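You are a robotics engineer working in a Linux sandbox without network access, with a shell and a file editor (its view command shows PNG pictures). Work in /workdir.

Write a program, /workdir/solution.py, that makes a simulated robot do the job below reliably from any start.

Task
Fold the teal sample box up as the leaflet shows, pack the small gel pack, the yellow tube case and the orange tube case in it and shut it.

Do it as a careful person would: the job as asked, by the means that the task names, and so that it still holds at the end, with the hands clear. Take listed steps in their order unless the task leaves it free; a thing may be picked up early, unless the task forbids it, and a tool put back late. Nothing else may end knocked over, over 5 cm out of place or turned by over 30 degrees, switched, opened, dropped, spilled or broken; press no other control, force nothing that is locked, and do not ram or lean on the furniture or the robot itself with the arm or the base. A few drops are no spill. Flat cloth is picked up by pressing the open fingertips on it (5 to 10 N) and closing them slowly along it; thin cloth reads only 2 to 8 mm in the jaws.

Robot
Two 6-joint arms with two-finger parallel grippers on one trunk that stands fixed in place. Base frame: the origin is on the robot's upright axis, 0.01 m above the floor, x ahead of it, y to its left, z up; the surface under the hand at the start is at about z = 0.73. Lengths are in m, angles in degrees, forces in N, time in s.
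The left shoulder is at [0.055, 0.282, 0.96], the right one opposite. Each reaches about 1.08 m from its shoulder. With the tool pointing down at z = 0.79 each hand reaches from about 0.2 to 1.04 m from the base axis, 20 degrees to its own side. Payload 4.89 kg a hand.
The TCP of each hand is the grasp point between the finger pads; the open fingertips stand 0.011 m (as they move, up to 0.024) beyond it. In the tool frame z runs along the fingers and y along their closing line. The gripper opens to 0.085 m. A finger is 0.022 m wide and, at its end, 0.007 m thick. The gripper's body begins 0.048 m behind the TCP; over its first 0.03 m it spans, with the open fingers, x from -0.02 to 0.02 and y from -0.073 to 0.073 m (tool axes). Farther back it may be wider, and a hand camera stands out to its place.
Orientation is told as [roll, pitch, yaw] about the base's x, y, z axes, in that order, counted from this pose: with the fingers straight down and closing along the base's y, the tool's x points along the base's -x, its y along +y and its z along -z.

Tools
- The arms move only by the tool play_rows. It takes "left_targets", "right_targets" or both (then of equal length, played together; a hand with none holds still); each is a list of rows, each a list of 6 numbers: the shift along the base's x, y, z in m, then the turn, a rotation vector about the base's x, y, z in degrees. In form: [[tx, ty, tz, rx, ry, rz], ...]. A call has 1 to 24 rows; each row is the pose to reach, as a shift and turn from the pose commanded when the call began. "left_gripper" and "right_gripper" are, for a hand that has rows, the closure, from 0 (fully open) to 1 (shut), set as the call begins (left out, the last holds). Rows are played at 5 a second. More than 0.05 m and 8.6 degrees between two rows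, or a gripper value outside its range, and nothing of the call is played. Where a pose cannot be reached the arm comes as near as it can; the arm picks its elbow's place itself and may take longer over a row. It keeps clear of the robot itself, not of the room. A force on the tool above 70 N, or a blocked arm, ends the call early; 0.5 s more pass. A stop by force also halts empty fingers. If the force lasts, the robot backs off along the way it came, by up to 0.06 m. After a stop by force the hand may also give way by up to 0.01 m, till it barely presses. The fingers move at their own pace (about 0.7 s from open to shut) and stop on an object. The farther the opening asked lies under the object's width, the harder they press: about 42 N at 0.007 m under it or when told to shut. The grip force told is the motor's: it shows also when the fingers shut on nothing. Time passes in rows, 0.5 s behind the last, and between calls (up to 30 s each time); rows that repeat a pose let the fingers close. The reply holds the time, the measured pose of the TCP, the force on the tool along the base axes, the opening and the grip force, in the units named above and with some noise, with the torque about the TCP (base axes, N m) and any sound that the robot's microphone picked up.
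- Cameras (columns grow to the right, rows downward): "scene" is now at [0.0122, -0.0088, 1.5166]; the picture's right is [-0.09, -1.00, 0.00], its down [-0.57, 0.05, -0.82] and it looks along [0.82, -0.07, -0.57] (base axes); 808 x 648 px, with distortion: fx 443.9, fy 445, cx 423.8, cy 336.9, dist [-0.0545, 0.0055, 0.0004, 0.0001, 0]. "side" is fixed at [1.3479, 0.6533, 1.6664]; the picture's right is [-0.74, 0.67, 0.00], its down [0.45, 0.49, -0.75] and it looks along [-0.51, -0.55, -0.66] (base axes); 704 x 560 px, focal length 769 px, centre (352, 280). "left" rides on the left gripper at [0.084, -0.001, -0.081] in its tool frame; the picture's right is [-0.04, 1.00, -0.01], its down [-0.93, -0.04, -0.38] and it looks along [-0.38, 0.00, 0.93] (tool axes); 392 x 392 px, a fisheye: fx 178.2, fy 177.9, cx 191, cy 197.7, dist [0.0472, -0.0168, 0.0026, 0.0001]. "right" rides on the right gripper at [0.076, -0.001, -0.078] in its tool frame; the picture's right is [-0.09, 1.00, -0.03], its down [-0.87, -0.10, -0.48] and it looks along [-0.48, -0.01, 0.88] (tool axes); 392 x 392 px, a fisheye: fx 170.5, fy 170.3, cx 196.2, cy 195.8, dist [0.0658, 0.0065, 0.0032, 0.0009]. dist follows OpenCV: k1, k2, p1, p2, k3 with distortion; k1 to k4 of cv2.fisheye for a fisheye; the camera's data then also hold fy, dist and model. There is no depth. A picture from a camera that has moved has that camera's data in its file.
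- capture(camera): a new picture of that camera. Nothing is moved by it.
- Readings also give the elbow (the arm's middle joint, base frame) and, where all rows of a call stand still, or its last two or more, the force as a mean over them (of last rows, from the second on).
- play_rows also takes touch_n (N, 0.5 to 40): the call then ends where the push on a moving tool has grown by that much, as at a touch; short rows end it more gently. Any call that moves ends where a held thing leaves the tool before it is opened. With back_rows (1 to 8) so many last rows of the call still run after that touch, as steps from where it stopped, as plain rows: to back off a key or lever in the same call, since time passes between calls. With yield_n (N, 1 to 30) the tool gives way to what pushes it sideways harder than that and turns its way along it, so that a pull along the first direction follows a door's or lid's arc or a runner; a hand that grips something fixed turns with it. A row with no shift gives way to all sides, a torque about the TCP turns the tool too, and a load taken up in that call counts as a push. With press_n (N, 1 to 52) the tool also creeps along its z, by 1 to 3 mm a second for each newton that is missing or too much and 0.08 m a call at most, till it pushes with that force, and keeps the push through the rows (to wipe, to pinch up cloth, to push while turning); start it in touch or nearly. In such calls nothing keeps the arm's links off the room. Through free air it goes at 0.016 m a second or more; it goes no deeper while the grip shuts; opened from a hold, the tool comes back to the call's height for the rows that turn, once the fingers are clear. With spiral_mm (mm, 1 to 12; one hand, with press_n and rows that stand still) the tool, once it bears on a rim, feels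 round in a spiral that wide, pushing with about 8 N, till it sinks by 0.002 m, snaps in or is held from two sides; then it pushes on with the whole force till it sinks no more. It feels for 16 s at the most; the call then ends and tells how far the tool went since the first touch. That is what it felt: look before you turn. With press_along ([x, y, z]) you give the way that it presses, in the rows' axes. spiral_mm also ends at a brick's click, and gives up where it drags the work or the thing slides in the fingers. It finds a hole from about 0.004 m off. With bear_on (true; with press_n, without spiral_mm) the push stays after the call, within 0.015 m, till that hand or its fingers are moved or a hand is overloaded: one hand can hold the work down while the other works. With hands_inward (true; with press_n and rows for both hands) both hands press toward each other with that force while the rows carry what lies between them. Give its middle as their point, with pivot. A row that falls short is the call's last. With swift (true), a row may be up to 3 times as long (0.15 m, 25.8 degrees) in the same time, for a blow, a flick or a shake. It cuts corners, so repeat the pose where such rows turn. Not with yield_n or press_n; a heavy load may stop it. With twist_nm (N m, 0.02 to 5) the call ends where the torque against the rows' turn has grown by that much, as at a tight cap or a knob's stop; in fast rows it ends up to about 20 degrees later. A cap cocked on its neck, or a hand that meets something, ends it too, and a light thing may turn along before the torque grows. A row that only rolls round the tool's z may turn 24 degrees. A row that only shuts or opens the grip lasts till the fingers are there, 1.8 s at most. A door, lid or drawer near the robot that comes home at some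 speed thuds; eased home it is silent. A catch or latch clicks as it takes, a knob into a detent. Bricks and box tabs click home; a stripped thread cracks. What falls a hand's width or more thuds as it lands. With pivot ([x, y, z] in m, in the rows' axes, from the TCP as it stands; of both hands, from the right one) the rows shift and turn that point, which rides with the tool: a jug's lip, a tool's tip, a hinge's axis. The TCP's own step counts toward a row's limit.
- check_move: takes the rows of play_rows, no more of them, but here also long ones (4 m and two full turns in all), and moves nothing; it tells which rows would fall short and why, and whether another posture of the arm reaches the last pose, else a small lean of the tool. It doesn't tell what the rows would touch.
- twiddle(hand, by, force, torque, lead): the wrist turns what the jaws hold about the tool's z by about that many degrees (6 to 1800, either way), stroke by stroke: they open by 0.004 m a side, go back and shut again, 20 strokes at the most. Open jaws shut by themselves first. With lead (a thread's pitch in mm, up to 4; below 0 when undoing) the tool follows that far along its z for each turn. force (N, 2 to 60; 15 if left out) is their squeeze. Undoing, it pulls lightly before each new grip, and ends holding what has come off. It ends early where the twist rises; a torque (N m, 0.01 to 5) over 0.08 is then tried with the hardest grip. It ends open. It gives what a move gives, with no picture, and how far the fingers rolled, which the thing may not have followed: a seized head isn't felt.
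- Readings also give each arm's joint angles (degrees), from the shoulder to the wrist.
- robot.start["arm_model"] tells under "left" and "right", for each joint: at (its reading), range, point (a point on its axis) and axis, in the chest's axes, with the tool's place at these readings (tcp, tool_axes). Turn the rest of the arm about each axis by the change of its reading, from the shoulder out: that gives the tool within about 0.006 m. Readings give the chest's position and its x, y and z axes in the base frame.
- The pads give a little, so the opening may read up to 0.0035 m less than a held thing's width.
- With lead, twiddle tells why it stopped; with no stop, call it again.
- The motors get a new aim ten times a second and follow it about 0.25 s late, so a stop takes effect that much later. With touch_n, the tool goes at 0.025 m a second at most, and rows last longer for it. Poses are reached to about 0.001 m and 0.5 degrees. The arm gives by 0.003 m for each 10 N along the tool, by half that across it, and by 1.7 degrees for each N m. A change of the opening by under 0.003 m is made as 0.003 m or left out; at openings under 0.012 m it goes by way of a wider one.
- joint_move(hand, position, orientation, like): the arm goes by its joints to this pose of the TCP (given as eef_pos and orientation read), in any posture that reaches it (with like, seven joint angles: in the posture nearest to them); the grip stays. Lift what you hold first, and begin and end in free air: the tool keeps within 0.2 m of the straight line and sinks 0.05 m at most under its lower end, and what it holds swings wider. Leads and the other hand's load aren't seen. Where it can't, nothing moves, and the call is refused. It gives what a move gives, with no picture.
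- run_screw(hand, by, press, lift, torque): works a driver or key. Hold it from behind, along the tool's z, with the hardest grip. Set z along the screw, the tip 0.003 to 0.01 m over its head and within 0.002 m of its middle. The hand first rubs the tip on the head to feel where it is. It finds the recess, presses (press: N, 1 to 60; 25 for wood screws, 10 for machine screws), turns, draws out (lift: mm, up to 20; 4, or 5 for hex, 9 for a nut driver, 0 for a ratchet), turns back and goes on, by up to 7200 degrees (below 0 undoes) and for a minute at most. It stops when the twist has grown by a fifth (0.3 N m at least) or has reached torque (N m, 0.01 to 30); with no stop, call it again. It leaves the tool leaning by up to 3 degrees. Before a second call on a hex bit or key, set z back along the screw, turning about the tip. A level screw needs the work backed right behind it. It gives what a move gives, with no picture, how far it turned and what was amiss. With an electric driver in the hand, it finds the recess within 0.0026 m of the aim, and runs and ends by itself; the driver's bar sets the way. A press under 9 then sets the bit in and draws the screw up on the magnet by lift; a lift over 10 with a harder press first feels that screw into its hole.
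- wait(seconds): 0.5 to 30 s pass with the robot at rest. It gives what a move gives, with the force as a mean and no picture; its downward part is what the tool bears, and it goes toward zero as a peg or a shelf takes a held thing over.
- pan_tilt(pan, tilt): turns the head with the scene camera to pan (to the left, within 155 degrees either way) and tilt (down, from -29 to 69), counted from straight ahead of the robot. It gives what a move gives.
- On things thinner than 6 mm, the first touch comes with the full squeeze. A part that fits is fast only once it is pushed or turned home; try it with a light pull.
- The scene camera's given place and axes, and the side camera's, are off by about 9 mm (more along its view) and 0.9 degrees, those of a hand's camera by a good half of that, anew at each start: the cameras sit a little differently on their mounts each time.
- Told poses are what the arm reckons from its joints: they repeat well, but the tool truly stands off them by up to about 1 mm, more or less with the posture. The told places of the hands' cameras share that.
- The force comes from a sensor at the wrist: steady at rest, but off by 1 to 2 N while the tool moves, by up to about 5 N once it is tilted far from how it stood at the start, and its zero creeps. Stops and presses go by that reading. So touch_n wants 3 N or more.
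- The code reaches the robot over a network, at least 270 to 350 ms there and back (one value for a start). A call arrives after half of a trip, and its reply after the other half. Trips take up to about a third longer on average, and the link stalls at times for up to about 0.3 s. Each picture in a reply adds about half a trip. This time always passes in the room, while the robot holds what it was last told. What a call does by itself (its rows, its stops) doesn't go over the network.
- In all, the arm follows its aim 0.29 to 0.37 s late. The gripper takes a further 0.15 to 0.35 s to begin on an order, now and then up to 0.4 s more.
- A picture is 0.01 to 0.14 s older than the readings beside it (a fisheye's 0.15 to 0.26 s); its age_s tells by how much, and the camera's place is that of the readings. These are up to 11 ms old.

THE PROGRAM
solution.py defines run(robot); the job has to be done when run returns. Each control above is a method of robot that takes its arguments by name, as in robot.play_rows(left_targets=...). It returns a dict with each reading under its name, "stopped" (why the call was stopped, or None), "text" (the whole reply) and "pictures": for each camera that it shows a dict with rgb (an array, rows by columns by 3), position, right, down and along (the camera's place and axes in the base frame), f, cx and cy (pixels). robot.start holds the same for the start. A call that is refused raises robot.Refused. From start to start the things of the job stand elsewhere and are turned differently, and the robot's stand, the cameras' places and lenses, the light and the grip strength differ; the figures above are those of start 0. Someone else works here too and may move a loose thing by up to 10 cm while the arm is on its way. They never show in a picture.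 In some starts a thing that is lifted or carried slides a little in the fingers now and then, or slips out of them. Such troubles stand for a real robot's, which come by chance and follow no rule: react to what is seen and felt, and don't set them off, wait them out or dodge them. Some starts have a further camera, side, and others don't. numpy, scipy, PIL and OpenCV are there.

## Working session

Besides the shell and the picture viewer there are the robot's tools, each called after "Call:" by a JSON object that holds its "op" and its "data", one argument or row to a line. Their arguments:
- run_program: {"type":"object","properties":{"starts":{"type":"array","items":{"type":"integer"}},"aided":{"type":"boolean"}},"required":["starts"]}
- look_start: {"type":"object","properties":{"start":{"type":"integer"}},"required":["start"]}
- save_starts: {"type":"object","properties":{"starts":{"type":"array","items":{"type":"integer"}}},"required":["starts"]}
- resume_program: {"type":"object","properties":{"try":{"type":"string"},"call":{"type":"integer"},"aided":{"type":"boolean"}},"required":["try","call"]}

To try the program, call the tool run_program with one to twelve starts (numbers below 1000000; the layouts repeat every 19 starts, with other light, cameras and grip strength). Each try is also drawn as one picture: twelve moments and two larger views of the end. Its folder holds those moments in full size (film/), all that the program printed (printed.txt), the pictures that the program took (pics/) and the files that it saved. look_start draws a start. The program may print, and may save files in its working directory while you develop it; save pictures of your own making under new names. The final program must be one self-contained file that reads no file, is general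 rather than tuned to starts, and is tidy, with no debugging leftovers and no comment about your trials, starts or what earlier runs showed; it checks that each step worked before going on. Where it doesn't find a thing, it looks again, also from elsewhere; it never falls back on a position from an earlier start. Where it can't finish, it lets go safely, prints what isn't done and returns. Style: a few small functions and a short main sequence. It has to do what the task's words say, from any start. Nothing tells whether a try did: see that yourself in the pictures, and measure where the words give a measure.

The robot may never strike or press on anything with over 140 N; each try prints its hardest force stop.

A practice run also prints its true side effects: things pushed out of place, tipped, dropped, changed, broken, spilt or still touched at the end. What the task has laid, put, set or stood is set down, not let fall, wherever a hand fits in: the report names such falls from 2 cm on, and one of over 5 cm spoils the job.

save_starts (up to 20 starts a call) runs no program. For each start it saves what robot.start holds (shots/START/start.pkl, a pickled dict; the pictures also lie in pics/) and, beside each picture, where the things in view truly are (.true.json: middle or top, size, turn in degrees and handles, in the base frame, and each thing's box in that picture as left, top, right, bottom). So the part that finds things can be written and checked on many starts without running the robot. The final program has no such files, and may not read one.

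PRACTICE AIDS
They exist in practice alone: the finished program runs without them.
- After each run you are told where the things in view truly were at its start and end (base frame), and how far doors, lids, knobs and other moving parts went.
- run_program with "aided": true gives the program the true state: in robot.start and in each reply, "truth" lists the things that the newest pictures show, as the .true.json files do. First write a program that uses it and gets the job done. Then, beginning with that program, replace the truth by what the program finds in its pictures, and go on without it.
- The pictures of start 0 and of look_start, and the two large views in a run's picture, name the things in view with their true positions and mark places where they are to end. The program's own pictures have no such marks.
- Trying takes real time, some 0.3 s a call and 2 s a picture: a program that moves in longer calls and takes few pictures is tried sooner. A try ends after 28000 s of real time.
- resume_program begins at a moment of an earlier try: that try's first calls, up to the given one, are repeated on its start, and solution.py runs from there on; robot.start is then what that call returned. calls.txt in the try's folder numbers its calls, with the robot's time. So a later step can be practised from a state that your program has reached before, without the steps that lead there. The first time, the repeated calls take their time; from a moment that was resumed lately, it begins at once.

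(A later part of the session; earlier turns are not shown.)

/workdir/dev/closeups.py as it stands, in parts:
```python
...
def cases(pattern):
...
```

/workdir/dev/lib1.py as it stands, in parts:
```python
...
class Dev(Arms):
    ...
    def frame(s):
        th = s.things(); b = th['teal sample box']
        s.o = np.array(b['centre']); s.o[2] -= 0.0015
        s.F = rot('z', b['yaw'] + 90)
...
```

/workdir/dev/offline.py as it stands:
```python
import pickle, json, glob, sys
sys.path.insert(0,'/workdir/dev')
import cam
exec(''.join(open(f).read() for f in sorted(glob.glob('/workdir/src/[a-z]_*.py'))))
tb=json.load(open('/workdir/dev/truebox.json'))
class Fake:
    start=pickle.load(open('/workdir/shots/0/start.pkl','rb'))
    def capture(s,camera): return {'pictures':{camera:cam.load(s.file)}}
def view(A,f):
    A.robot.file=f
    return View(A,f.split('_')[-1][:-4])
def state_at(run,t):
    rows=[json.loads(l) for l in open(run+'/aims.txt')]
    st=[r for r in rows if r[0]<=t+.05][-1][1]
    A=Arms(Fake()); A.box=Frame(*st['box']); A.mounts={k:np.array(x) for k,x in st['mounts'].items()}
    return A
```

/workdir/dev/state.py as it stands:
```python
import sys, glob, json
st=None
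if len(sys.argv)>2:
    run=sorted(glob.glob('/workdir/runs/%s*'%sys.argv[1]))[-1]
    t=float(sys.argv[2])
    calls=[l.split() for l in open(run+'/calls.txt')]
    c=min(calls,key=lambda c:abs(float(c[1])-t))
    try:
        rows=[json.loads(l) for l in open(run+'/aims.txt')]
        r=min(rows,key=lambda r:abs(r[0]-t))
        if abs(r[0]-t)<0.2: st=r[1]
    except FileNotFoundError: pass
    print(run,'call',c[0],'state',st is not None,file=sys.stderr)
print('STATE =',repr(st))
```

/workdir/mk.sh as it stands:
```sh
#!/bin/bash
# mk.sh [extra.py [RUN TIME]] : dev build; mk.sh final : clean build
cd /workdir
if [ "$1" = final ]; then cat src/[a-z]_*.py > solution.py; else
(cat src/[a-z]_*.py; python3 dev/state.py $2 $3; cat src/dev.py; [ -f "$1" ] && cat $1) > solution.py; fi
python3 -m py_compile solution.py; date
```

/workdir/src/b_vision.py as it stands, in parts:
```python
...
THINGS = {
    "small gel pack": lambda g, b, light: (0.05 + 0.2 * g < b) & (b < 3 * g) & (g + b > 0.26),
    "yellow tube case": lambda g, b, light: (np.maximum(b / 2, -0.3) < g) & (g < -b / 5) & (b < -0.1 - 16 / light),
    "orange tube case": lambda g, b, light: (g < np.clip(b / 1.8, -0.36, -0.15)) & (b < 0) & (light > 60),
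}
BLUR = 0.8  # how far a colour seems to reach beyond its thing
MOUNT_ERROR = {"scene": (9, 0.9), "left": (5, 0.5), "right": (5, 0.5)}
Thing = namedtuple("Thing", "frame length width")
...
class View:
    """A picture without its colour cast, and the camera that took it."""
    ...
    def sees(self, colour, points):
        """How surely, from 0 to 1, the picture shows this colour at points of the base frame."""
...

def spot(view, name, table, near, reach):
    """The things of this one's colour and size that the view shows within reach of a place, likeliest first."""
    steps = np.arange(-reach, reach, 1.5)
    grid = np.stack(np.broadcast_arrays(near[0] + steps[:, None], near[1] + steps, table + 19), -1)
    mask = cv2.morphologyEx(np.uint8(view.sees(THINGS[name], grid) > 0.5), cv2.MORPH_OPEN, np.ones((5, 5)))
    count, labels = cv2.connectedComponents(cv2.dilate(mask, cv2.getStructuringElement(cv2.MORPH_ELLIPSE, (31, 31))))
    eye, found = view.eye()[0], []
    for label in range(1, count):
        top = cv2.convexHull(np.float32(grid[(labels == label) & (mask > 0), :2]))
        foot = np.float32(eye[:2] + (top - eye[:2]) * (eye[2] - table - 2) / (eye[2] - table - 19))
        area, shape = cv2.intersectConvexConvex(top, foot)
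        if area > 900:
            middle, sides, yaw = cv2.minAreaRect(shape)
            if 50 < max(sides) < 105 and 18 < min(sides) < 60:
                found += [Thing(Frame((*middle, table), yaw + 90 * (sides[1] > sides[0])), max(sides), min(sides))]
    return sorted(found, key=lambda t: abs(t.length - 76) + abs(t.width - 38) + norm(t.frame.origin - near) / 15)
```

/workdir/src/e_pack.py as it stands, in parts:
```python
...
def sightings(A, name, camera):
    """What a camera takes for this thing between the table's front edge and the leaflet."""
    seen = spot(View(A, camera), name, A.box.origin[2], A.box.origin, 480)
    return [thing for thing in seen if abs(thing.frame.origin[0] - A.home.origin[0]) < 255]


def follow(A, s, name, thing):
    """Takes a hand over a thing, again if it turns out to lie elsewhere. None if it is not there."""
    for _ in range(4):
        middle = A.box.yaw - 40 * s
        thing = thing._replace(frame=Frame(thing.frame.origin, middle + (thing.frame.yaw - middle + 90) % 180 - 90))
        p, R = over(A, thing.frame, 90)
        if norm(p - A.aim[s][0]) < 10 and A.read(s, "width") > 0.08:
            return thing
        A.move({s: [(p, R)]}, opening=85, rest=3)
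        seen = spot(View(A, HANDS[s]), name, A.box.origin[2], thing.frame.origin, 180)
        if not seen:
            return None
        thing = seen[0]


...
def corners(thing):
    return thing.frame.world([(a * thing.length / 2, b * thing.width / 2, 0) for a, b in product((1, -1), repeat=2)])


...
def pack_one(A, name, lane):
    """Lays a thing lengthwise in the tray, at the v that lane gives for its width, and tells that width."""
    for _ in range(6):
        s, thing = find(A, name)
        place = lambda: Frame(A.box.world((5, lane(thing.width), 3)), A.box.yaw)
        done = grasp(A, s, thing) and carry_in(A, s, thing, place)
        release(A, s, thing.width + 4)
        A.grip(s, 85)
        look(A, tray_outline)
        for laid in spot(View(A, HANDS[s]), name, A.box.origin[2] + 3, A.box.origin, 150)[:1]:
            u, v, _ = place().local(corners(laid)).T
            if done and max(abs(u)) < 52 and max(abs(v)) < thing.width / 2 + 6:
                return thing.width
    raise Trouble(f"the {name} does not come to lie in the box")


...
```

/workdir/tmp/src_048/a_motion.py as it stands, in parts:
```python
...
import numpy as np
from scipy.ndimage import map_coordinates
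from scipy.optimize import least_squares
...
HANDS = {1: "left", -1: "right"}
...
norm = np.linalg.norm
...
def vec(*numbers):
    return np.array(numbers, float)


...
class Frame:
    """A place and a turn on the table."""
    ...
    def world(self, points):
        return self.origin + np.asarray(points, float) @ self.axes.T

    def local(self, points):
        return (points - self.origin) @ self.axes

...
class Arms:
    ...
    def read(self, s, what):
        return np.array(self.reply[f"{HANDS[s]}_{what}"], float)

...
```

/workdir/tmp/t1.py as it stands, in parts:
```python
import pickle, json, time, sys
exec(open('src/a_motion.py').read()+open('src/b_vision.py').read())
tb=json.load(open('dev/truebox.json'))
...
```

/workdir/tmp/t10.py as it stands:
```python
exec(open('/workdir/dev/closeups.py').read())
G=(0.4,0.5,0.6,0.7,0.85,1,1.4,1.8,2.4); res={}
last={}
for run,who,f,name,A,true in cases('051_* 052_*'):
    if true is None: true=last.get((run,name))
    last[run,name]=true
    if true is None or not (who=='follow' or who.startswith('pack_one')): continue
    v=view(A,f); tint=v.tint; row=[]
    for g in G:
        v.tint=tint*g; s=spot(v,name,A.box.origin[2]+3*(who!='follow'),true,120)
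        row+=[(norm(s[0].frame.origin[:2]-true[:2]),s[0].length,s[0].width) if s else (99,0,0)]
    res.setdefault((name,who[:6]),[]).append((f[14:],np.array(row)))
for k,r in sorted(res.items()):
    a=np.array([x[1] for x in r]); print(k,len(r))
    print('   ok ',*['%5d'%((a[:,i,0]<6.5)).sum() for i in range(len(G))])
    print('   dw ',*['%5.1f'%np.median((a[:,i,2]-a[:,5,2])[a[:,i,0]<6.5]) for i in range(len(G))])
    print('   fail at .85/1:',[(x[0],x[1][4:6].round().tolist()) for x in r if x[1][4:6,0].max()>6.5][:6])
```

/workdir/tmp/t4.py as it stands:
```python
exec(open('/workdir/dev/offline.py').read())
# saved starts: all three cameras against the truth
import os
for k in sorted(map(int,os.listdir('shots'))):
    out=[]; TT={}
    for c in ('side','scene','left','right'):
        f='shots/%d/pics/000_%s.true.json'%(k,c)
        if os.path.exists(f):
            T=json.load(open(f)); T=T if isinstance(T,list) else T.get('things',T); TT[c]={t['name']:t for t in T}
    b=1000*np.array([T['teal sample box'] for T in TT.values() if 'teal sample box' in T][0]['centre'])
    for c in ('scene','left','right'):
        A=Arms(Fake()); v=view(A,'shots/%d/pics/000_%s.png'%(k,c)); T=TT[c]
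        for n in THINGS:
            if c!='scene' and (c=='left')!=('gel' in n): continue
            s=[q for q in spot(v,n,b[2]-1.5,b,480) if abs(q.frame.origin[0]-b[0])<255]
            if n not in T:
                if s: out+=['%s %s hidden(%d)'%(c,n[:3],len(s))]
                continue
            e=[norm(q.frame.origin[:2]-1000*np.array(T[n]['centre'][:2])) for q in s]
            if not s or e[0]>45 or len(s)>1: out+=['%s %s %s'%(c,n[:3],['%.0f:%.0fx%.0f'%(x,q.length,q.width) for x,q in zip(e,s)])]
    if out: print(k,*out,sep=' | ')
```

View /workdir/tmp/o.png

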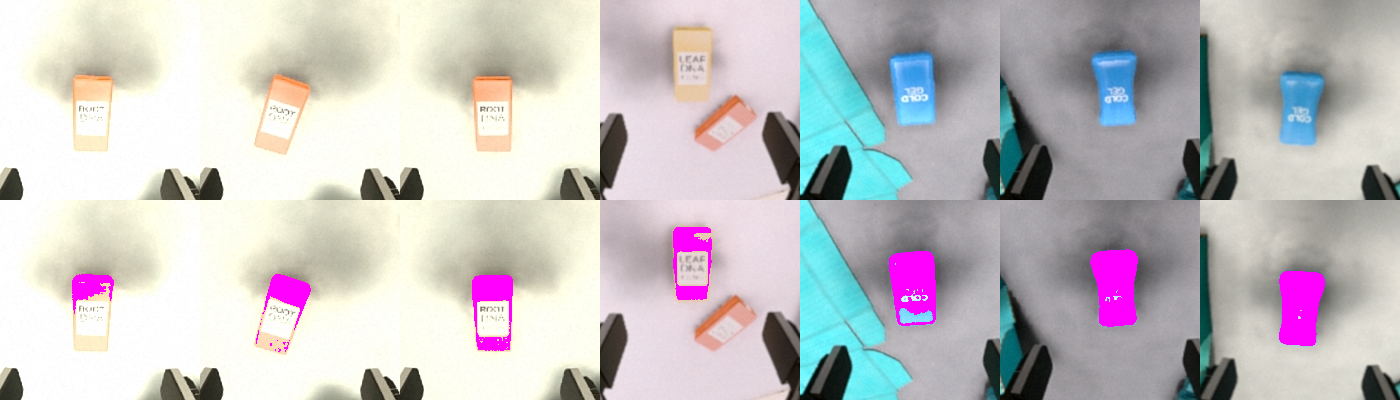

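```bash
cd /workdir && python3 - <<'E'
def sub(p,*pairs):
    t=open(p).read()
    for a,b in pairs:
        assert t.count(a)==1,a
        t=t.replace(a,b)
    open(p,'w').write(t)
sub('src/a_motion.py',("from scipy.ndimage import map_coordinates","from scipy.ndimage import binary_fill_holes, binary_opening, map_coordinates"))
t=open('src/b_vision.py').read()
t=t[:t.index('def spot(')]+'''def spot(view, name, near, reach):
    """The things of this one's colour, size and shape that lie within reach of a place, likeliest first."""
    steps = np.arange(-reach, reach, 1.5)
    grid = near + np.stack(np.broadcast_arrays(steps[:, None], steps, TOP), -1)
    mask = np.uint8(binary_opening(binary_fill_holes(view.sees(THINGS[name], grid) > 0.5), np.ones((5, 5))))
    count, labels = cv2.connectedComponents(cv2.dilate(mask, cv2.getStructuringElement(cv2.MORPH_ELLIPSE, (31, 31))))
    eye, found = view.eye()[0], []
    for label in range(1, count):
        top = cv2.convexHull(np.float32(grid[(labels == label) & (mask > 0), :2]))
        foot = np.float32(eye[:2] + (top - eye[:2]) * (eye[2] - near[2] - 2) / (eye[2] - near[2] - TOP))
        area, shape = cv2.intersectConvexConvex(top, foot)
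        if area > 900:
            middle, sides, yaw = cv2.minAreaRect(shape)
            if 50 < max(sides) < 105 and 18 < min(sides) < 60 and area > 0.72 * np.prod(sides):
                found += [Thing(Frame((*middle, near[2]), yaw + 90 * (sides[1] > sides[0])), max(sides), min(sides))]
    return sorted(found, key=lambda t: abs(t.length - 76) + abs(t.width - 38) + norm(t.frame.origin - near) / 15)


'''
t=t.replace('BLUR = 0.8 ','TOP = 19  # about how high these things are\nBLUR = 0.8 ')
open('src/b_vision.py','w').write(t)
sub('src/e_pack.py',
("spot(View(A, camera), name, A.box.origin[2], A.box.origin, 480)","spot(View(A, camera), name, A.box.origin, 480)"),
('''def follow(''','''def look_closely(A, s, name, thing):
    """The thing as a hand's camera shows it; as expected, if glare hides all but a part of it there; else None."""
    view = View(A, HANDS[s])
    patch = thing.frame.world(list(product(range(-42, 43, 3), range(-21, 22, 3), [TOP])))
    expected = thing if view.sees(THINGS[name], patch).mean() > 0.06 else None
    return next(iter(spot(view, name, thing.frame.origin, 180)), expected)


def follow('''),
('''        seen = spot(View(A, HANDS[s]), name, A.box.origin[2], thing.frame.origin, 180)
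        if not seen:
            return None
        thing = seen[0]
''','''        thing = look_closely(A, s, name, thing)
        if not thing:
            break
    return None
'''),
('''        for laid in spot(View(A, HANDS[s]), name, A.box.origin[2] + 3, A.box.origin, 150)[:1]:
            u, v, _ = place().local(corners(laid)).T
            if done and max(abs(u)) < 52 and max(abs(v)) < thing.width / 2 + 6:
                return thing.width
''','''        laid = done and look_closely(A, s, name, thing._replace(frame=place()))
        if laid and (abs(place().local(corners(laid))[:, :2]) < (52, thing.width / 2 + 6)).all():
            return thing.width
'''))
sub('tmp/t4.py',("spot(v,n,b[2]-1.5,b,480)","spot(v,n,b-1.5*Z,480)"))
sub('tmp/t10.py',("spot(v,name,A.box.origin[2]+3*(who!='follow'),true,120)","spot(v,name,vec(*true[:2],A.box.origin[2]+3*(who!='follow')),120)"),("G=(0.4,0.5,0.6,0.7,0.85,1,1.4,1.8,2.4)","G=(0.4,0.5,0.6,0.7,0.85,1,1.4)"))
E
(timeout 570 python3 -W ignore tmp/t10.py > tmp/o10.txt &) ; timeout 570 python3 -W ignore tmp/t4.py | tr '\n' ';'; sleep 5; cut -c1-330 tmp/o10.txt
```

```text
1 | left sma [];2 | right yel [];7 | right ora [];8 | left sma [];9 | left sma [];10 | right yel [];11 | left sma [];13 | right yel [];16 | right ora [];18 | left sma [];20 | right yel [];25 | left sma [];28 | right ora [];32 | right yel [];33 | left sma [];36 | left sma [];37 | left sma [];1001 | left sma [];1002 | left sma [];1004 | right ora [];1008 | right yel [];1013 | right ora [];1016 | right yel [];('orange tube case', 'follow') 20
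   ok      4    11    16    16    17    18    18
   dw   -3.3  -2.2  -1.5  -0.9  -0.3   0.0   0.9
   fail at .85/1: [('051_start20/pics/291_right.png', [[99, 0, 0], [99, 0, 0]]), ('051_start20/pics/296_right.png', [[99.0, 0.0, 0.0], [99.0, 0.0, 0.0]]), ('051_start20/pics/301_right.png', [[99.0, 0.0, 0.0], [1.0, 77.0, 38.0]])]
('orange tube case', 'pack_o') 18
   ok      9    12    14    17    18    18    18
   dw   -1.6  -0.9  -0.4  -0.2  -0.0   0.0   0.2
   fail at .85/1: []
('small gel pack', 'follow') 37
   ok     15    22    28    34    34    34    34
   dw   -3.2  -2.1  -1.5  -1.0  -0.2   0.0   0.9
   fail at .85/1: [('052_start22/pics/253_left.png', [[10.0, 77.0, 42.0], [10.0, 77.0, 42.0]]), ('052_start31/pics/256_left.png', [[10.0, 82.0, 44.0], [10.0, 82.0, 45.0]]), ('052_start35/pics/272_left.png', [[10.0, 83.0, 43.0], [10.0, 84.0, 44.0]])]
('small gel pack', 'pack_o') 18
   ok     11    15    18    18    18    18    18
   dw   -2.3  -0.8  -0.7  -0.2  -0.0   0.0   0.0
   fail at .85/1: []
('yellow tube case', 'follow') 20
   ok      8    11    17    17    18    20    20
   dw   -2.5  -2.0  -1.2  -0.8  -0.3   0.0   0.8
   fail at .85/1: [('051_start32/pics/265_right.png', [[99.0, 0.0, 0.0], [0.0, 77.0, 37.0]]), ('052_start21/pics/285_right.png', [[99.0, 0.0, 0.0], [1.0, 69.0, 33.0]])]
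('yellow tube case', 'pack_o') 20
   ok     15    18    18    18    18    18    18
   dw   -1.0  -0.6  -0.0   0.0   0.0   0.0   0.0
   fail at .85/1: [('052_start26/pics/274_right.png', [[9.0, 71.0, 35.0], [9.0, 72.0, 35.0]]), ('052_start27/pics/279_right.png', [[52.0, 75.0, 36.0], [52.0, 75.0, 36.0]])]
```

```bash
cd /workdir && cat > tmp/t11.py <<'E'
exec(open('/workdir/dev/closeups.py').read())
cov=[]; sc={}
for run,who,f,name,A,true in cases('051_* 052_*'):
    v=view(A,f); tint=v.tint
    if f.endswith('scene.png'):
        row=[]
        for g in (0.5,0.7,1):
            v.tint=tint*g; s=[q for q in spot(v,name,vec(*true[:2],A.box.origin[2]),150)] if true is not None else []
            row+=[norm(s[0].frame.origin[:2]-true[:2]) if s else 99]
        if row[-1]>8: print(f[14:],name,row)
        if s: sc[run,name]=s[0]
        sc.setdefault(name,[]).append(row+[s[0].length,s[0].width] if s else row+[0,0])
    elif who=='follow' and (run,name) in sc:
        patch=sc[run,name].frame.world(list(product(range(-42, 43, 3), range(-21, 22, 3), [TOP]))); row=[]
        for g in (0.5,0.7,1):
            v.tint=tint*g; row+=[v.sees(THINGS[name],patch).mean()]
        cov+=[(np.round(row[::-1],2).tolist(),f[14:],name[:3])]
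for c in sorted(cov)[:12]: print(c)
for n in THINGS:
    a=np.array(sc[n]); print(n,len(a),(a[:,:3]<12).sum(0),np.percentile(a[:,3],(0,50,100)).round(),np.percentile(a[:,4],(0,50,100)).round())
E
timeout 570 python3 -W ignore tmp/t11.py; ./mk.sh
```

```text
052_start22/pics/251_scene.png small gel pack [np.float64(10.98435800921624), np.float64(9.484814739760996), np.float64(11.01835891653748)]
([0.19, 0.07, 0.02], '051_start20/pics/291_right.png', 'ora')
([0.28, 0.19, 0.06], '051_start20/pics/296_right.png', 'ora')
([0.33, 0.16, 0.05], '052_start21/pics/285_right.png', 'yel')
([0.39, 0.36, 0.21], '051_start23/pics/299_right.png', 'ora')
([0.39, 0.36, 0.31], '051_start23/pics/278_right.png', 'yel')
([0.41, 0.07, 0.02], '051_start32/pics/265_right.png', 'yel')
([0.43, 0.22, 0.08], '051_start20/pics/301_right.png', 'ora')
([0.43, 0.39, 0.33], '052_start21/pics/306_right.png', 'ora')
([0.45, 0.4, 0.23], '052_start28/pics/286_right.png', 'ora')
([0.46, 0.37, 0.22], '051_start37/pics/280_right.png', 'yel')
([0.47, 0.42, 0.38], '052_start26/pics/278_right.png', 'yel')
([0.47, 0.44, 0.4], '052_start26/pics/263_right.png', 'yel')
small gel pack 65 [52 65 65] [73. 81. 88.] [38. 44. 48.]
yellow tube case 42 [33 37 42] [70. 78. 84.] [34. 40. 43.]
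orange tube case 41 [33 41 41] [73. 80. 86.] [35. 40. 44.]
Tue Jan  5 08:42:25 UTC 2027
```

Call:
{"op": "run_program", "data": {
  "starts": [38,39,40,41,42,43,44,45,46,47,48,49],
  "aided": true
}}

```text
start 38: the program ran to its end; ended at 596 s after 297 calls; force stops 0; side effects: none; picture: runs/054_start38/film.png
truly, at the start (base frame, m): teal sample box middle [0.756, 0.013, 0.732], turned -100.0 degrees; small gel pack middle [0.74, 0.238, 0.739]; teal sample box inside top [0.757, 0.012, 0.733], turned -100.0 degrees; yellow tube case middle [0.891, -0.203, 0.741], turned -7.0 degrees; orange tube case middle [0.666, -0.204, 0.741], turned -158.0 degrees; teal sample box left front ear middle [0.691, 0.14, 0.732], turned to -0.0 degrees (shut 90.0, open 0.0); teal sample box inner wall middle [0.622, 0.037, 0.732], turned to 0.0 degrees (shut 90.0, open 0.0); teal sample box wall top middle [0.647, 0.032, 0.732], turned to -0.0 degrees (shut 90.0, open 0.0); teal sample box left side middle [0.776, 0.125, 0.732], turned to 0.0 degrees (shut 90.0, open 0.0); teal sample box front wall middle [0.673, 0.028, 0.732], turned to -0.0 degrees (shut 90.0, open 0.0); teal sample box left back ear middle [0.858, 0.11, 0.732], turned to 0.0 degrees (shut 90.0, open 0.0); teal sample box right front ear middle [0.65, -0.084, 0.732], turned to -0.0 degrees (shut 90.0, open 0.0); teal sample box back wall middle [0.838, -0.003, 0.732], turned to -0.0 degrees (shut 90.0, open 0.0); teal sample box right side middle [0.735, -0.1, 0.732], turned to 0.0 degrees (shut 90.0, open 0.0); teal sample box left lid wing middle [0.937, 0.085, 0.732], turned to 0.0 degrees (shut 90.0, open 0.0)
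truly, at the end (base frame, m): teal sample box middle [0.688, 0.024, 0.732], turned -101.0 degrees; small gel pack middle [0.703, 0.075, 0.742]; teal sample box inside top [0.69, 0.023, 0.733], turned -101.0 degrees; yellow tube case middle [0.683, -0.034, 0.744], turned -101.0 degrees; orange tube case middle [0.694, 0.02, 0.744], turned 79.0 degrees; teal sample box left front ear middle [0.643, 0.096, 0.754], turned to 89.6 degrees (shut 90.0, open 0.0); teal sample box left side middle [0.706, 0.114, 0.754], turned to 90.3 degrees (shut 90.0, open 0.0); teal sample box left lid wing middle [0.709, 0.107, 0.761], turned to 96.7 degrees (shut 90.0, open 0.0); teal sample box wall top middle [0.631, 0.035, 0.777], turned to 84.2 degrees (shut 90.0, open 0.0); teal sample box right side middle [0.671, -0.066, 0.754], turned to 89.9 degrees (shut 90.0, open 0.0)
truly, parts that move: teal sample box left front ear turns from 90 (shut) to 0 (open) degrees: -0 at the start, -28.2 to 125.8 on the way, 89.6 at the end; teal sample box inner wall turns from 90 (shut) to 0 (open) degrees: 0 at the start, -1.3 to 109.1 on the way, 94.8 at the end; teal sample box wall top turns from 90 (shut) to 0 (open) degrees: -0 at the start, -0 to 98.4 on the way, 84.2 at the end; teal sample box left side turns from 90 (shut) to 0 (open) degrees: 0 at the start, 0 to 146.7 on the way, 90.3 at the end; teal sample box front wall turns from 90 (shut) to 0 (open) degrees: -0 at the start, -0 to 90.6 on the way, 89.4 at the end; teal sample box left back ear turns from 90 (shut) to 0 (open) degrees: 0 at the start, -28.2 to 165.8 on the way, 89.4 at the end; teal sample box right front ear turns from 90 (shut) to 0 (open) degrees: -0 at the start, -36.7 to 126.4 on the way, 89.6 at the end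; teal sample box back wall turns from 90 (shut) to 0 (open) degrees: -0 at the start, -0.2 to 90.6 on the way, 87.1 at the end

start 39: the program ran to its end; ended at 601 s after 297 calls; force stops 0; side effects: none; picture: runs/054_start39/film.png
truly, at the start (base frame, m): teal sample box middle [0.701, 0.084, 0.733], turned -120.0 degrees; small gel pack middle [0.698, 0.306, 0.74]; teal sample box inside top [0.703, 0.083, 0.734], turned -120.0 degrees; yellow tube case middle [0.68, -0.154, 0.741], turned 62.0 degrees; orange tube case middle [0.83, -0.162, 0.741], turned 169.0 degrees; teal sample box left front ear middle [0.684, 0.226, 0.733], turned to -0.0 degrees (shut 90.0, open 0.0); teal sample box inner wall middle [0.584, 0.152, 0.733], turned to 0.0 degrees (shut 90.0, open 0.0); teal sample box right side middle [0.644, -0.015, 0.733], turned to 0.0 degrees (shut 90.0, open 0.0); teal sample box right back ear middle [0.716, -0.057, 0.733], turned to 0.0 degrees (shut 90.0, open 0.0); teal sample box wall top middle [0.606, 0.139, 0.733], turned to -0.0 degrees (shut 90.0, open 0.0); teal sample box front wall middle [0.629, 0.126, 0.733], turned to -0.0 degrees (shut 90.0, open 0.0); teal sample box right front ear middle [0.569, 0.029, 0.733], turned to -0.0 degrees (shut 90.0, open 0.0); teal sample box right lid wing middle [0.792, -0.09, 0.733], turned to 0.0 degrees (shut 90.0, open 0.0); teal sample box left side middle [0.759, 0.182, 0.733], turned to 0.0 degrees (shut 90.0, open 0.0); teal sample box back wall middle [0.774, 0.041, 0.733], turned to -0.0 degrees (shut 90.0, open 0.0); teal sample box left back ear middle [0.831, 0.14, 0.733], turned to 0.0 degrees (shut 90.0, open 0.0)
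truly, at the end (base frame, m): teal sample box middle [0.644, 0.119, 0.733], turned -121.0 degrees; small gel pack middle [0.678, 0.162, 0.744]; teal sample box inside top [0.645, 0.119, 0.734], turned -121.0 degrees; yellow tube case middle [0.62, 0.067, 0.744], turned 59.0 degrees; orange tube case middle [0.647, 0.113, 0.744], turned 59.0 degrees; teal sample box left front ear middle [0.627, 0.204, 0.755], turned to 89.6 degrees (shut 90.0, open 0.0); teal sample box wall top middle [0.594, 0.15, 0.778], turned to 85.3 degrees (shut 90.0, open 0.0); teal sample box front wall middle [0.591, 0.152, 0.755], turned to 89.4 degrees (shut 90.0, open 0.0); teal sample box lid flap middle [0.601, 0.146, 0.761], turned to 87.3 degrees (shut 90.0, open 0.0); teal sample box inner wall middle [0.597, 0.148, 0.756], turned to 93.8 degrees (shut 90.0, open 0.0); teal sample box left side middle [0.691, 0.198, 0.755], turned to 90.2 degrees (shut 90.0, open 0.0); teal sample box left lid wing middle [0.692, 0.19, 0.762], turned to 97.0 degrees (shut 90.0, open 0.0); teal sample box right front ear middle [0.561, 0.096, 0.755], turned to 89.6 degrees (shut 90.0, open 0.0); teal sample box lid middle [0.65, 0.116, 0.778], turned to 92.1 degrees (shut 90.0, open 0.0); teal sample box left back ear middle [0.728, 0.146, 0.755], turned to 89.4 degrees (shut 90.0, open 0.0); teal sample box right lid wing middle [0.603, 0.045, 0.762], turned to 97.0 degrees (shut 90.0, open 0.0)
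truly, parts that move: teal sample box left front ear turns from 90 (shut) to 0 (open) degrees: -0 at the start, -27.9 to 126.7 on the way, 89.6 at the end; teal sample box inner wall turns from 90 (shut) to 0 (open) degrees: 0 at the start, -1.4 to 109 on the way, 93.8 at the end; teal sample box right side turns from 90 (shut) to 0 (open) degrees: 0 at the start, 0 to 151.3 on the way, 89.9 at the end; teal sample box right back ear turns from 90 (shut) to 0 (open) degrees: 0 at the start, -47.3 to 165.4 on the way, 89.4 at the end; teal sample box wall top turns from 90 (shut) to 0 (open) degrees: -0 at the start, -0 to 98.3 on the way, 85.3 at the end; teal sample box front wall turns from 90 (shut) to 0 (open) degrees: -0 at the start, -0 to 90.6 on the way, 89.4 at the end; teal sample box right front ear turns from 90 (shut) to 0 (open) degrees: -0 at the start, -47.3 to 125.5 on the way, 89.6 at the end; teal sample box right lid wing turns from 90 (shut) to 0 (open) degrees: 0 at the start, 0 to 172 on the way, 97 at the end

start 40: the program ran to its end; ended at 607 s after 314 calls; force stops 0; side effects: none; picture: runs/054_start40/film.png
truly, at the start (base frame, m): teal sample box middle [0.709, 0.044, 0.739], turned -53.0 degrees; small gel pack middle [0.687, 0.228, 0.746]; teal sample box inside top [0.71, 0.045, 0.74], turned -53.0 degrees; yellow tube case middle [0.673, -0.23, 0.747], turned 22.0 degrees; orange tube case middle [0.878, -0.172, 0.747], turned -68.0 degrees; teal sample box right front ear middle [0.709, -0.099, 0.739], turned to -0.0 degrees (shut 90.0, open 0.0); teal sample box left back ear middle [0.707, 0.185, 0.739], turned to 0.0 degrees (shut 90.0, open 0.0); teal sample box left side middle [0.64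, 0.135, 0.739], turned to 0.0 degrees (shut 90.0, open 0.0); teal sample box left lid wing middle [0.779, 0.227, 0.739], turned to 0.0 degrees (shut 90.0, open 0.0); teal sample box inner wall middle [0.601, -0.038, 0.739], turned to 0.0 degrees (shut 90.0, open 0.0); teal sample box left front ear middle [0.571, 0.082, 0.739], turned to -0.0 degrees (shut 90.0, open 0.0); teal sample box wall top middle [0.621, -0.023, 0.739], turned to -0.0 degrees (shut 90.0, open 0.0); teal sample box right side middle [0.778, -0.047, 0.739], turned to 0.0 degrees (shut 90.0, open 0.0); teal sample box back wall middle [0.776, 0.095, 0.739], turned to -0.0 degrees (shut 90.0, open 0.0); teal sample box front wall middle [0.642, -0.007, 0.739], turned to -0.0 degrees (shut 90.0, open 0.0); teal sample box lid middle [0.839, 0.142, 0.739], turned to -0.0 degrees (shut 90.0, open 0.0)
truly, at the end (base frame, m): teal sample box middle [0.655, 0.005, 0.739], turned -53.0 degrees; small gel pack middle [0.625, 0.055, 0.749]; teal sample box inside top [0.656, 0.006, 0.74], turned -53.0 degrees; yellow tube case middle [0.693, -0.037, 0.75], turned -53.0 degrees; orange tube case middle [0.659, 0.008, 0.75], turned -53.0 degrees; teal sample box left side middle [0.599, 0.078, 0.761], turned to 89.8 degrees (shut 90.0, open 0.0); teal sample box left lid wing middle [0.607, 0.076, 0.767], turned to 96.5 degrees (shut 90.0, open 0.0); teal sample box left back ear middle [0.661, 0.093, 0.761], turned to 89.4 degrees (shut 90.0, open 0.0); teal sample box right front ear middle [0.647, -0.08, 0.761], turned to 89.6 degrees (shut 90.0, open 0.0); teal sample box wall top middle [0.609, -0.03, 0.784], turned to 84.8 degrees (shut 90.0, open 0.0); teal sample box front wall middle [0.606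, -0.032, 0.761], turned to 89.4 degrees (shut 90.0, open 0.0); teal sample box left front ear middle [0.57, 0.02, 0.761], turned to 89.6 degrees (shut 90.0, open 0.0)
truly, parts that move: teal sample box right front ear turns from 90 (shut) to 0 (open) degrees: -0 at the start, -32.1 to 125.3 on the way, 89.6 at the end; teal sample box left back ear turns from 90 (shut) to 0 (open) degrees: 0 at the start, -41.8 to 167 on the way, 89.4 at the end; teal sample box left side turns from 90 (shut) to 0 (open) degrees: 0 at the start, 0 to 149.9 on the way, 89.8 at the end; teal sample box left lid wing turns from 90 (shut) to 0 (open) degrees: 0 at the start, 0 to 172 on the way, 96.5 at the end; teal sample box inner wall turns from 90 (shut) to 0 (open) degrees: 0 at the start, -1.3 to 109.3 on the way, 94.2 at the end; teal sample box left front ear turns from 90 (shut) to 0 (open) degrees: -0 at the start, -41.8 to 129 on the way, 89.6 at the end; teal sample box wall top turns from 90 (shut) to 0 (open) degrees: -0 at the start, -0 to 98.5 on the way, 84.8 at the end; teal sample box right side turns from 90 (shut) to 0 (open) degrees: 0 at the start, 0 to 147.6 on the way, 90.3 at the end

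start 41: the program ran to its end; ended at 649 s after 338 calls; force stops 0; side effects: none; picture: runs/054_start41/film.png
truly, at the start (base frame, m): teal sample box middle [0.61, 0.046, 0.735], turned -85.0 degrees; small gel pack middle [0.611, 0.216, 0.743]; teal sample box inside top [0.612, 0.046, 0.737], turned -85.0 degrees; yellow tube case middle [0.584, -0.238, 0.743], turned 179.0 degrees; orange tube case middle [0.695, -0.205, 0.743], turned -179.0 degrees; teal sample box left back ear middle [0.684, 0.166, 0.735], turned to 0.0 degrees (shut 90.0, open 0.0); teal sample box left lid wing middle [0.766, 0.163, 0.735], turned to 0.0 degrees (shut 90.0, open 0.0); teal sample box left side middle [0.6, 0.159, 0.735], turned to 0.0 degrees (shut 90.0, open 0.0); teal lab t-shirt middle [0.827, 0.46, 0.78], its own corners (two of the hem, then the upper outer ends) [[0.869, 0.558, 0.736], [0.851, 0.527, 0.735], [0.788, 0.557, 0.764], [0.802, 0.556, 0.738]], the middle of its top edge [0.805, 0.402, 0.813], 12% lying open; teal sample box lid middle [0.773, 0.059, 0.735], turned to -0.0 degrees (shut 90.0, open 0.0); teal sample box back wall middle [0.694, 0.053, 0.735], turned to -0.0 degrees (shut 90.0, open 0.0); teal sample box left front ear middle [0.514, 0.152, 0.735], turned to -0.0 degrees (shut 90.0, open 0.0); teal sample box lid flap middle [0.847, 0.066, 0.735], turned to 0.0 degrees (shut 90.0, open 0.0); teal sample box right side middle [0.619, -0.068, 0.735], turned to 0.0 degrees (shut 90.0, open 0.0); teal sample box right front ear middle [0.533, -0.075, 0.735], turned to -0.0 degrees (shut 90.0, open 0.0); teal sample box front wall middle [0.526, 0.039, 0.735], turned to -0.0 degrees (shut 90.0, open 0.0)
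truly, at the end (base frame, m): teal sample box middle [0.548, 0.042, 0.735], turned -84.0 degrees; small gel pack middle [0.546, 0.098, 0.746]; teal sample box inside top [0.549, 0.042, 0.737], turned -84.0 degrees; yellow tube case middle [0.558, -0.014, 0.746], turned 96.0 degrees; orange tube case middle [0.551, 0.041, 0.746], turned 96.0 degrees; teal sample box left side middle [0.538, 0.133, 0.758], turned to 89.9 degrees (shut 90.0, open 0.0); teal sample box left lid wing middle [0.543, 0.127, 0.764], turned to 95.8 degrees (shut 90.0, open 0.0); teal sample box left front ear middle [0.483, 0.098, 0.758], turned to 89.6 degrees (shut 90.0, open 0.0); teal sample box left back ear middle [0.599, 0.114, 0.758], turned to 89.4 degrees (shut 90.0, open 0.0); teal lab t-shirt middle [0.827, 0.46, 0.78], its own corners (two of the hem, then the upper outer ends) [[0.869, 0.558, 0.736], [0.851, 0.527, 0.735], [0.788, 0.557, 0.764], [0.802, 0.556, 0.738]], the middle of its top edge [0.805, 0.402, 0.813], 12% lying open; teal sample box wall top middle [0.49, 0.036, 0.781], turned to 82.1 degrees (shut 90.0, open 0.0); teal sample box lid middle [0.555, 0.043, 0.78], turned to 92.9 degrees (shut 90.0, open 0.0); teal sample box right side middle [0.558, -0.049, 0.758], turned to 90.3 degrees (shut 90.0, open 0.0); teal sample box lid flap middle [0.498, 0.036, 0.762], turned to 86.6 degrees (shut 90.0, open 0.0); teal sample box inner wall middle [0.493, 0.036, 0.759], turned to 96.9 degrees (shut 90.0, open 0.0); teal sample box right lid wing middle [0.561, -0.043, 0.764], turned to 95.7 degrees (shut 90.0, open 0.0)
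truly, parts that move: teal sample box left back ear turns from 90 (shut) to 0 (open) degrees: 0 at the start, -42.1 to 166.3 on the way, 89.4 at the end; teal sample box left lid wing turns from 90 (shut) to 0 (open) degrees: 0 at the start, 0 to 172 on the way, 95.8 at the end; teal sample box left side turns from 90 (shut) to 0 (open) degrees: 0 at the start, 0 to 149.9 on the way, 89.9 at the end; teal sample box lid turns from 90 (shut) to 0 (open) degrees: -0 at the start, -0.3 to 92.9 on the way, 92.9 at the end; teal sample box back wall turns from 90 (shut) to 0 (open) degrees: -0 at the start, -0.3 to 90.6 on the way, 87.2 at the end; teal sample box left front ear turns from 90 (shut) to 0 (open) degrees: -0 at the start, -42.1 to 127.8 on the way, 89.6 at the end; teal sample box lid flap turns from 90 (shut) to 0 (open) degrees: 0 at the start, 0 to 102.6 on the way, 86.6 at the end; teal sample box right side turns from 90 (shut) to 0 (open) degrees: 0 at the start, 0 to 148.3 on the way, 90.3 at the end

start 42: the program ran to its end; ended at 664 s after 314 calls; force stops 0; side effects: none; picture: runs/054_start42/film.png
truly, at the start (base frame, m): teal sample box middle [0.722, 0.016, 0.742], turned -83.0 degrees; small gel pack middle [0.655, 0.203, 0.75]; teal sample box inside top [0.723, 0.016, 0.743], turned -83.0 degrees; yellow tube case middle [0.716, -0.217, 0.749], turned -64.0 degrees; orange tube case middle [0.617, -0.256, 0.749], turned 116.0 degrees; teal sample box left front ear middle [0.622, 0.119, 0.742], turned to -0.0 degrees (shut 90.0, open 0.0); teal sample box left side middle [0.708, 0.129, 0.742], turned to 0.0 degrees (shut 90.0, open 0.0); teal sample box inner wall middle [0.587, -0.001, 0.742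], turned to 0.0 degrees (shut 90.0, open 0.0); teal sample box wall top middle [0.612, 0.003, 0.742], turned to -0.0 degrees (shut 90.0, open 0.0); teal sample box front wall middle [0.638, 0.006, 0.742], turned to -0.0 degrees (shut 90.0, open 0.0); teal sample box left back ear middle [0.791, 0.139, 0.742], turned to 0.0 degrees (shut 90.0, open 0.0); teal sample box right front ear middle [0.649, -0.108, 0.742], turned to -0.0 degrees (shut 90.0, open 0.0); teal sample box right side middle [0.736, -0.097, 0.742], turned to 0.0 degrees (shut 90.0, open 0.0)
truly, at the end (base frame, m): teal sample box middle [0.655, 0.008, 0.742], turned -83.0 degrees; small gel pack middle [0.652, 0.063, 0.753]; teal sample box inside top [0.656, 0.008, 0.743], turned -83.0 degrees; yellow tube case middle [0.667, -0.049, 0.752], turned -83.0 degrees; orange tube case middle [0.66, 0.003, 0.752], turned 96.0 degrees; teal sample box left side middle [0.643, 0.099, 0.764], turned to 89.8 degrees (shut 90.0, open 0.0); teal sample box left lid wing middle [0.648, 0.093, 0.772], turned to 97.1 degrees (shut 90.0, open 0.0); teal sample box left front ear middle [0.589, 0.063, 0.764], turned to 89.6 degrees (shut 90.0, open 0.0); teal sample box right front ear middle [0.604, -0.062, 0.764], turned to 89.6 degrees (shut 90.0, open 0.0); teal sample box right side middle [0.666, -0.083, 0.764], turned to 90.5 degrees (shut 90.0, open 0.0); teal sample box right lid wing middle [0.669, -0.076, 0.772], turned to 97.3 degrees (shut 90.0, open 0.0); teal lab t-shirt middle [0.862, 0.435, 0.786], its own corners (two of the hem, then the upper outer ends) [[0.9, 0.534, 0.742], [0.884, 0.502, 0.742], [0.819, 0.53, 0.771], [0.833, 0.529, 0.744]], the middle of its top edge [0.842, 0.376,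 0.819], 12% lying open; teal sample box left back ear middle [0.704, 0.081, 0.764], turned to 89.4 degrees (shut 90.0, open 0.0)
truly, parts that move: teal sample box left front ear turns from 90 (shut) to 0 (open) degrees: -0 at the start, -32.7 to 126.5 on the way, 89.6 at the end; teal sample box left side turns from 90 (shut) to 0 (open) degrees: 0 at the start, 0 to 147.7 on the way, 89.8 at the end; teal sample box inner wall turns from 90 (shut) to 0 (open) degrees: 0 at the start, -1.5 to 108.6 on the way, 94.1 at the end; teal sample box wall top turns from 90 (shut) to 0 (open) degrees: -0 at the start, -0 to 98.6 on the way, 84.9 at the end; teal sample box front wall turns from 90 (shut) to 0 (open) degrees: -0 at the start, -0 to 90.6 on the way, 89.4 at the end; teal sample box left back ear turns from 90 (shut) to 0 (open) degrees: 0 at the start, -32.6 to 168.1 on the way, 89.4 at the end; teal sample box right front ear turns from 90 (shut) to 0 (open) degrees: -0 at the start, -36.7 to 125.2 on the way, 89.6 at the end; teal sample box right side turns from 90 (shut) to 0 (open) degrees: 0 at the start, 0 to 148.6 on the way, 90.5 at the end

start 43: the program ran to its end; ended at 562 s after 295 calls; force stops 0; side effects: none; picture: runs/054_start43/film.png
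truly, at the start (base frame, m): teal sample box middle [0.642, 0.024, 0.74], turned -93.0 degrees; small gel pack middle [0.628, 0.225, 0.747]; teal sample box inside top [0.644, 0.024, 0.741], turned -93.0 degrees; yellow tube case middle [0.591, -0.243, 0.749], turned -70.0 degrees; orange tube case middle [0.701, -0.211, 0.749], turned 46.0 degrees; teal sample box left front ear middle [0.562, 0.143, 0.74], turned to -0.0 degrees (shut 90.0, open 0.0); teal sample box left side middle [0.648, 0.138, 0.74], turned to 0.0 degrees (shut 90.0, open 0.0); teal sample box right front ear middle [0.55, -0.085, 0.74], turned to -0.0 degrees (shut 90.0, open 0.0); teal sample box inner wall middle [0.507, 0.031, 0.74], turned to 0.0 degrees (shut 90.0, open 0.0); teal sample box wall top middle [0.532, 0.03, 0.74], turned to -0.0 degrees (shut 90.0, open 0.0); teal sample box right side middle [0.637, -0.09, 0.74], turned to 0.0 degrees (shut 90.0, open 0.0); teal sample box front wall middle [0.558, 0.029, 0.74], turned to -0.0 degrees (shut 90.0, open 0.0); teal sample box left back ear middle [0.732, 0.134, 0.74], turned to 0.0 degrees (shut 90.0, open 0.0); teal sample box right back ear middle [0.72, -0.094, 0.74], turned to 0.0 degrees (shut 90.0, open 0.0); teal sample box back wall middle [0.727, 0.02, 0.74], turned to -0.0 degrees (shut 90.0, open 0.0); teal sample box right lid wing middle [0.803, -0.087, 0.74], turned to 0.0 degrees (shut 90.0, open 0.0)
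truly, at the end (base frame, m): teal sample box middle [0.575, 0.03, 0.74], turned -94.0 degrees; small gel pack middle [0.585, 0.084, 0.75]; teal sample box inside top [0.576, 0.03, 0.741], turned -94.0 degrees; yellow tube case middle [0.576, -0.029, 0.752], turned -94.0 degrees; orange tube case middle [0.58, 0.025, 0.752], turned 86.0 degrees; teal sample box left side middle [0.581, 0.121, 0.763], turned to 90.3 degrees (shut 90.0, open 0.0); teal sample box left lid wing middle [0.585, 0.114, 0.769], turned to 96.7 degrees (shut 90.0, open 0.0); teal sample box left front ear middle [0.521, 0.096, 0.762], turned to 89.6 degrees (shut 90.0, open 0.0); teal sample box left back ear middle [0.637, 0.092, 0.762], turned to 89.4 degrees (shut 90.0, open 0.0); teal sample box right side middle [0.569, -0.062, 0.763], turned to 89.9 degrees (shut 90.0, open 0.0); teal sample box right lid wing middle [0.573, -0.055, 0.769], turned to 96.5 degrees (shut 90.0, open 0.0); teal sample box wall top middle [0.516, 0.034, 0.785], turned to 87.5 degrees (shut 90.0, open 0.0); teal sample box lid flap middle [0.525, 0.033, 0.768], turned to 87.2 degrees (shut 90.0, open 0.0); teal sample box front wall middle [0.513, 0.034, 0.763], turned to 89.3 degrees (shut 90.0, open 0.0); teal sample box inner wall middle [0.52, 0.033, 0.763], turned to 91.6 degrees (shut 90.0, open 0.0); teal sample box lid middle [0.582, 0.029, 0.786], turned to 92.2 degrees (shut 90.0, open 0.0)
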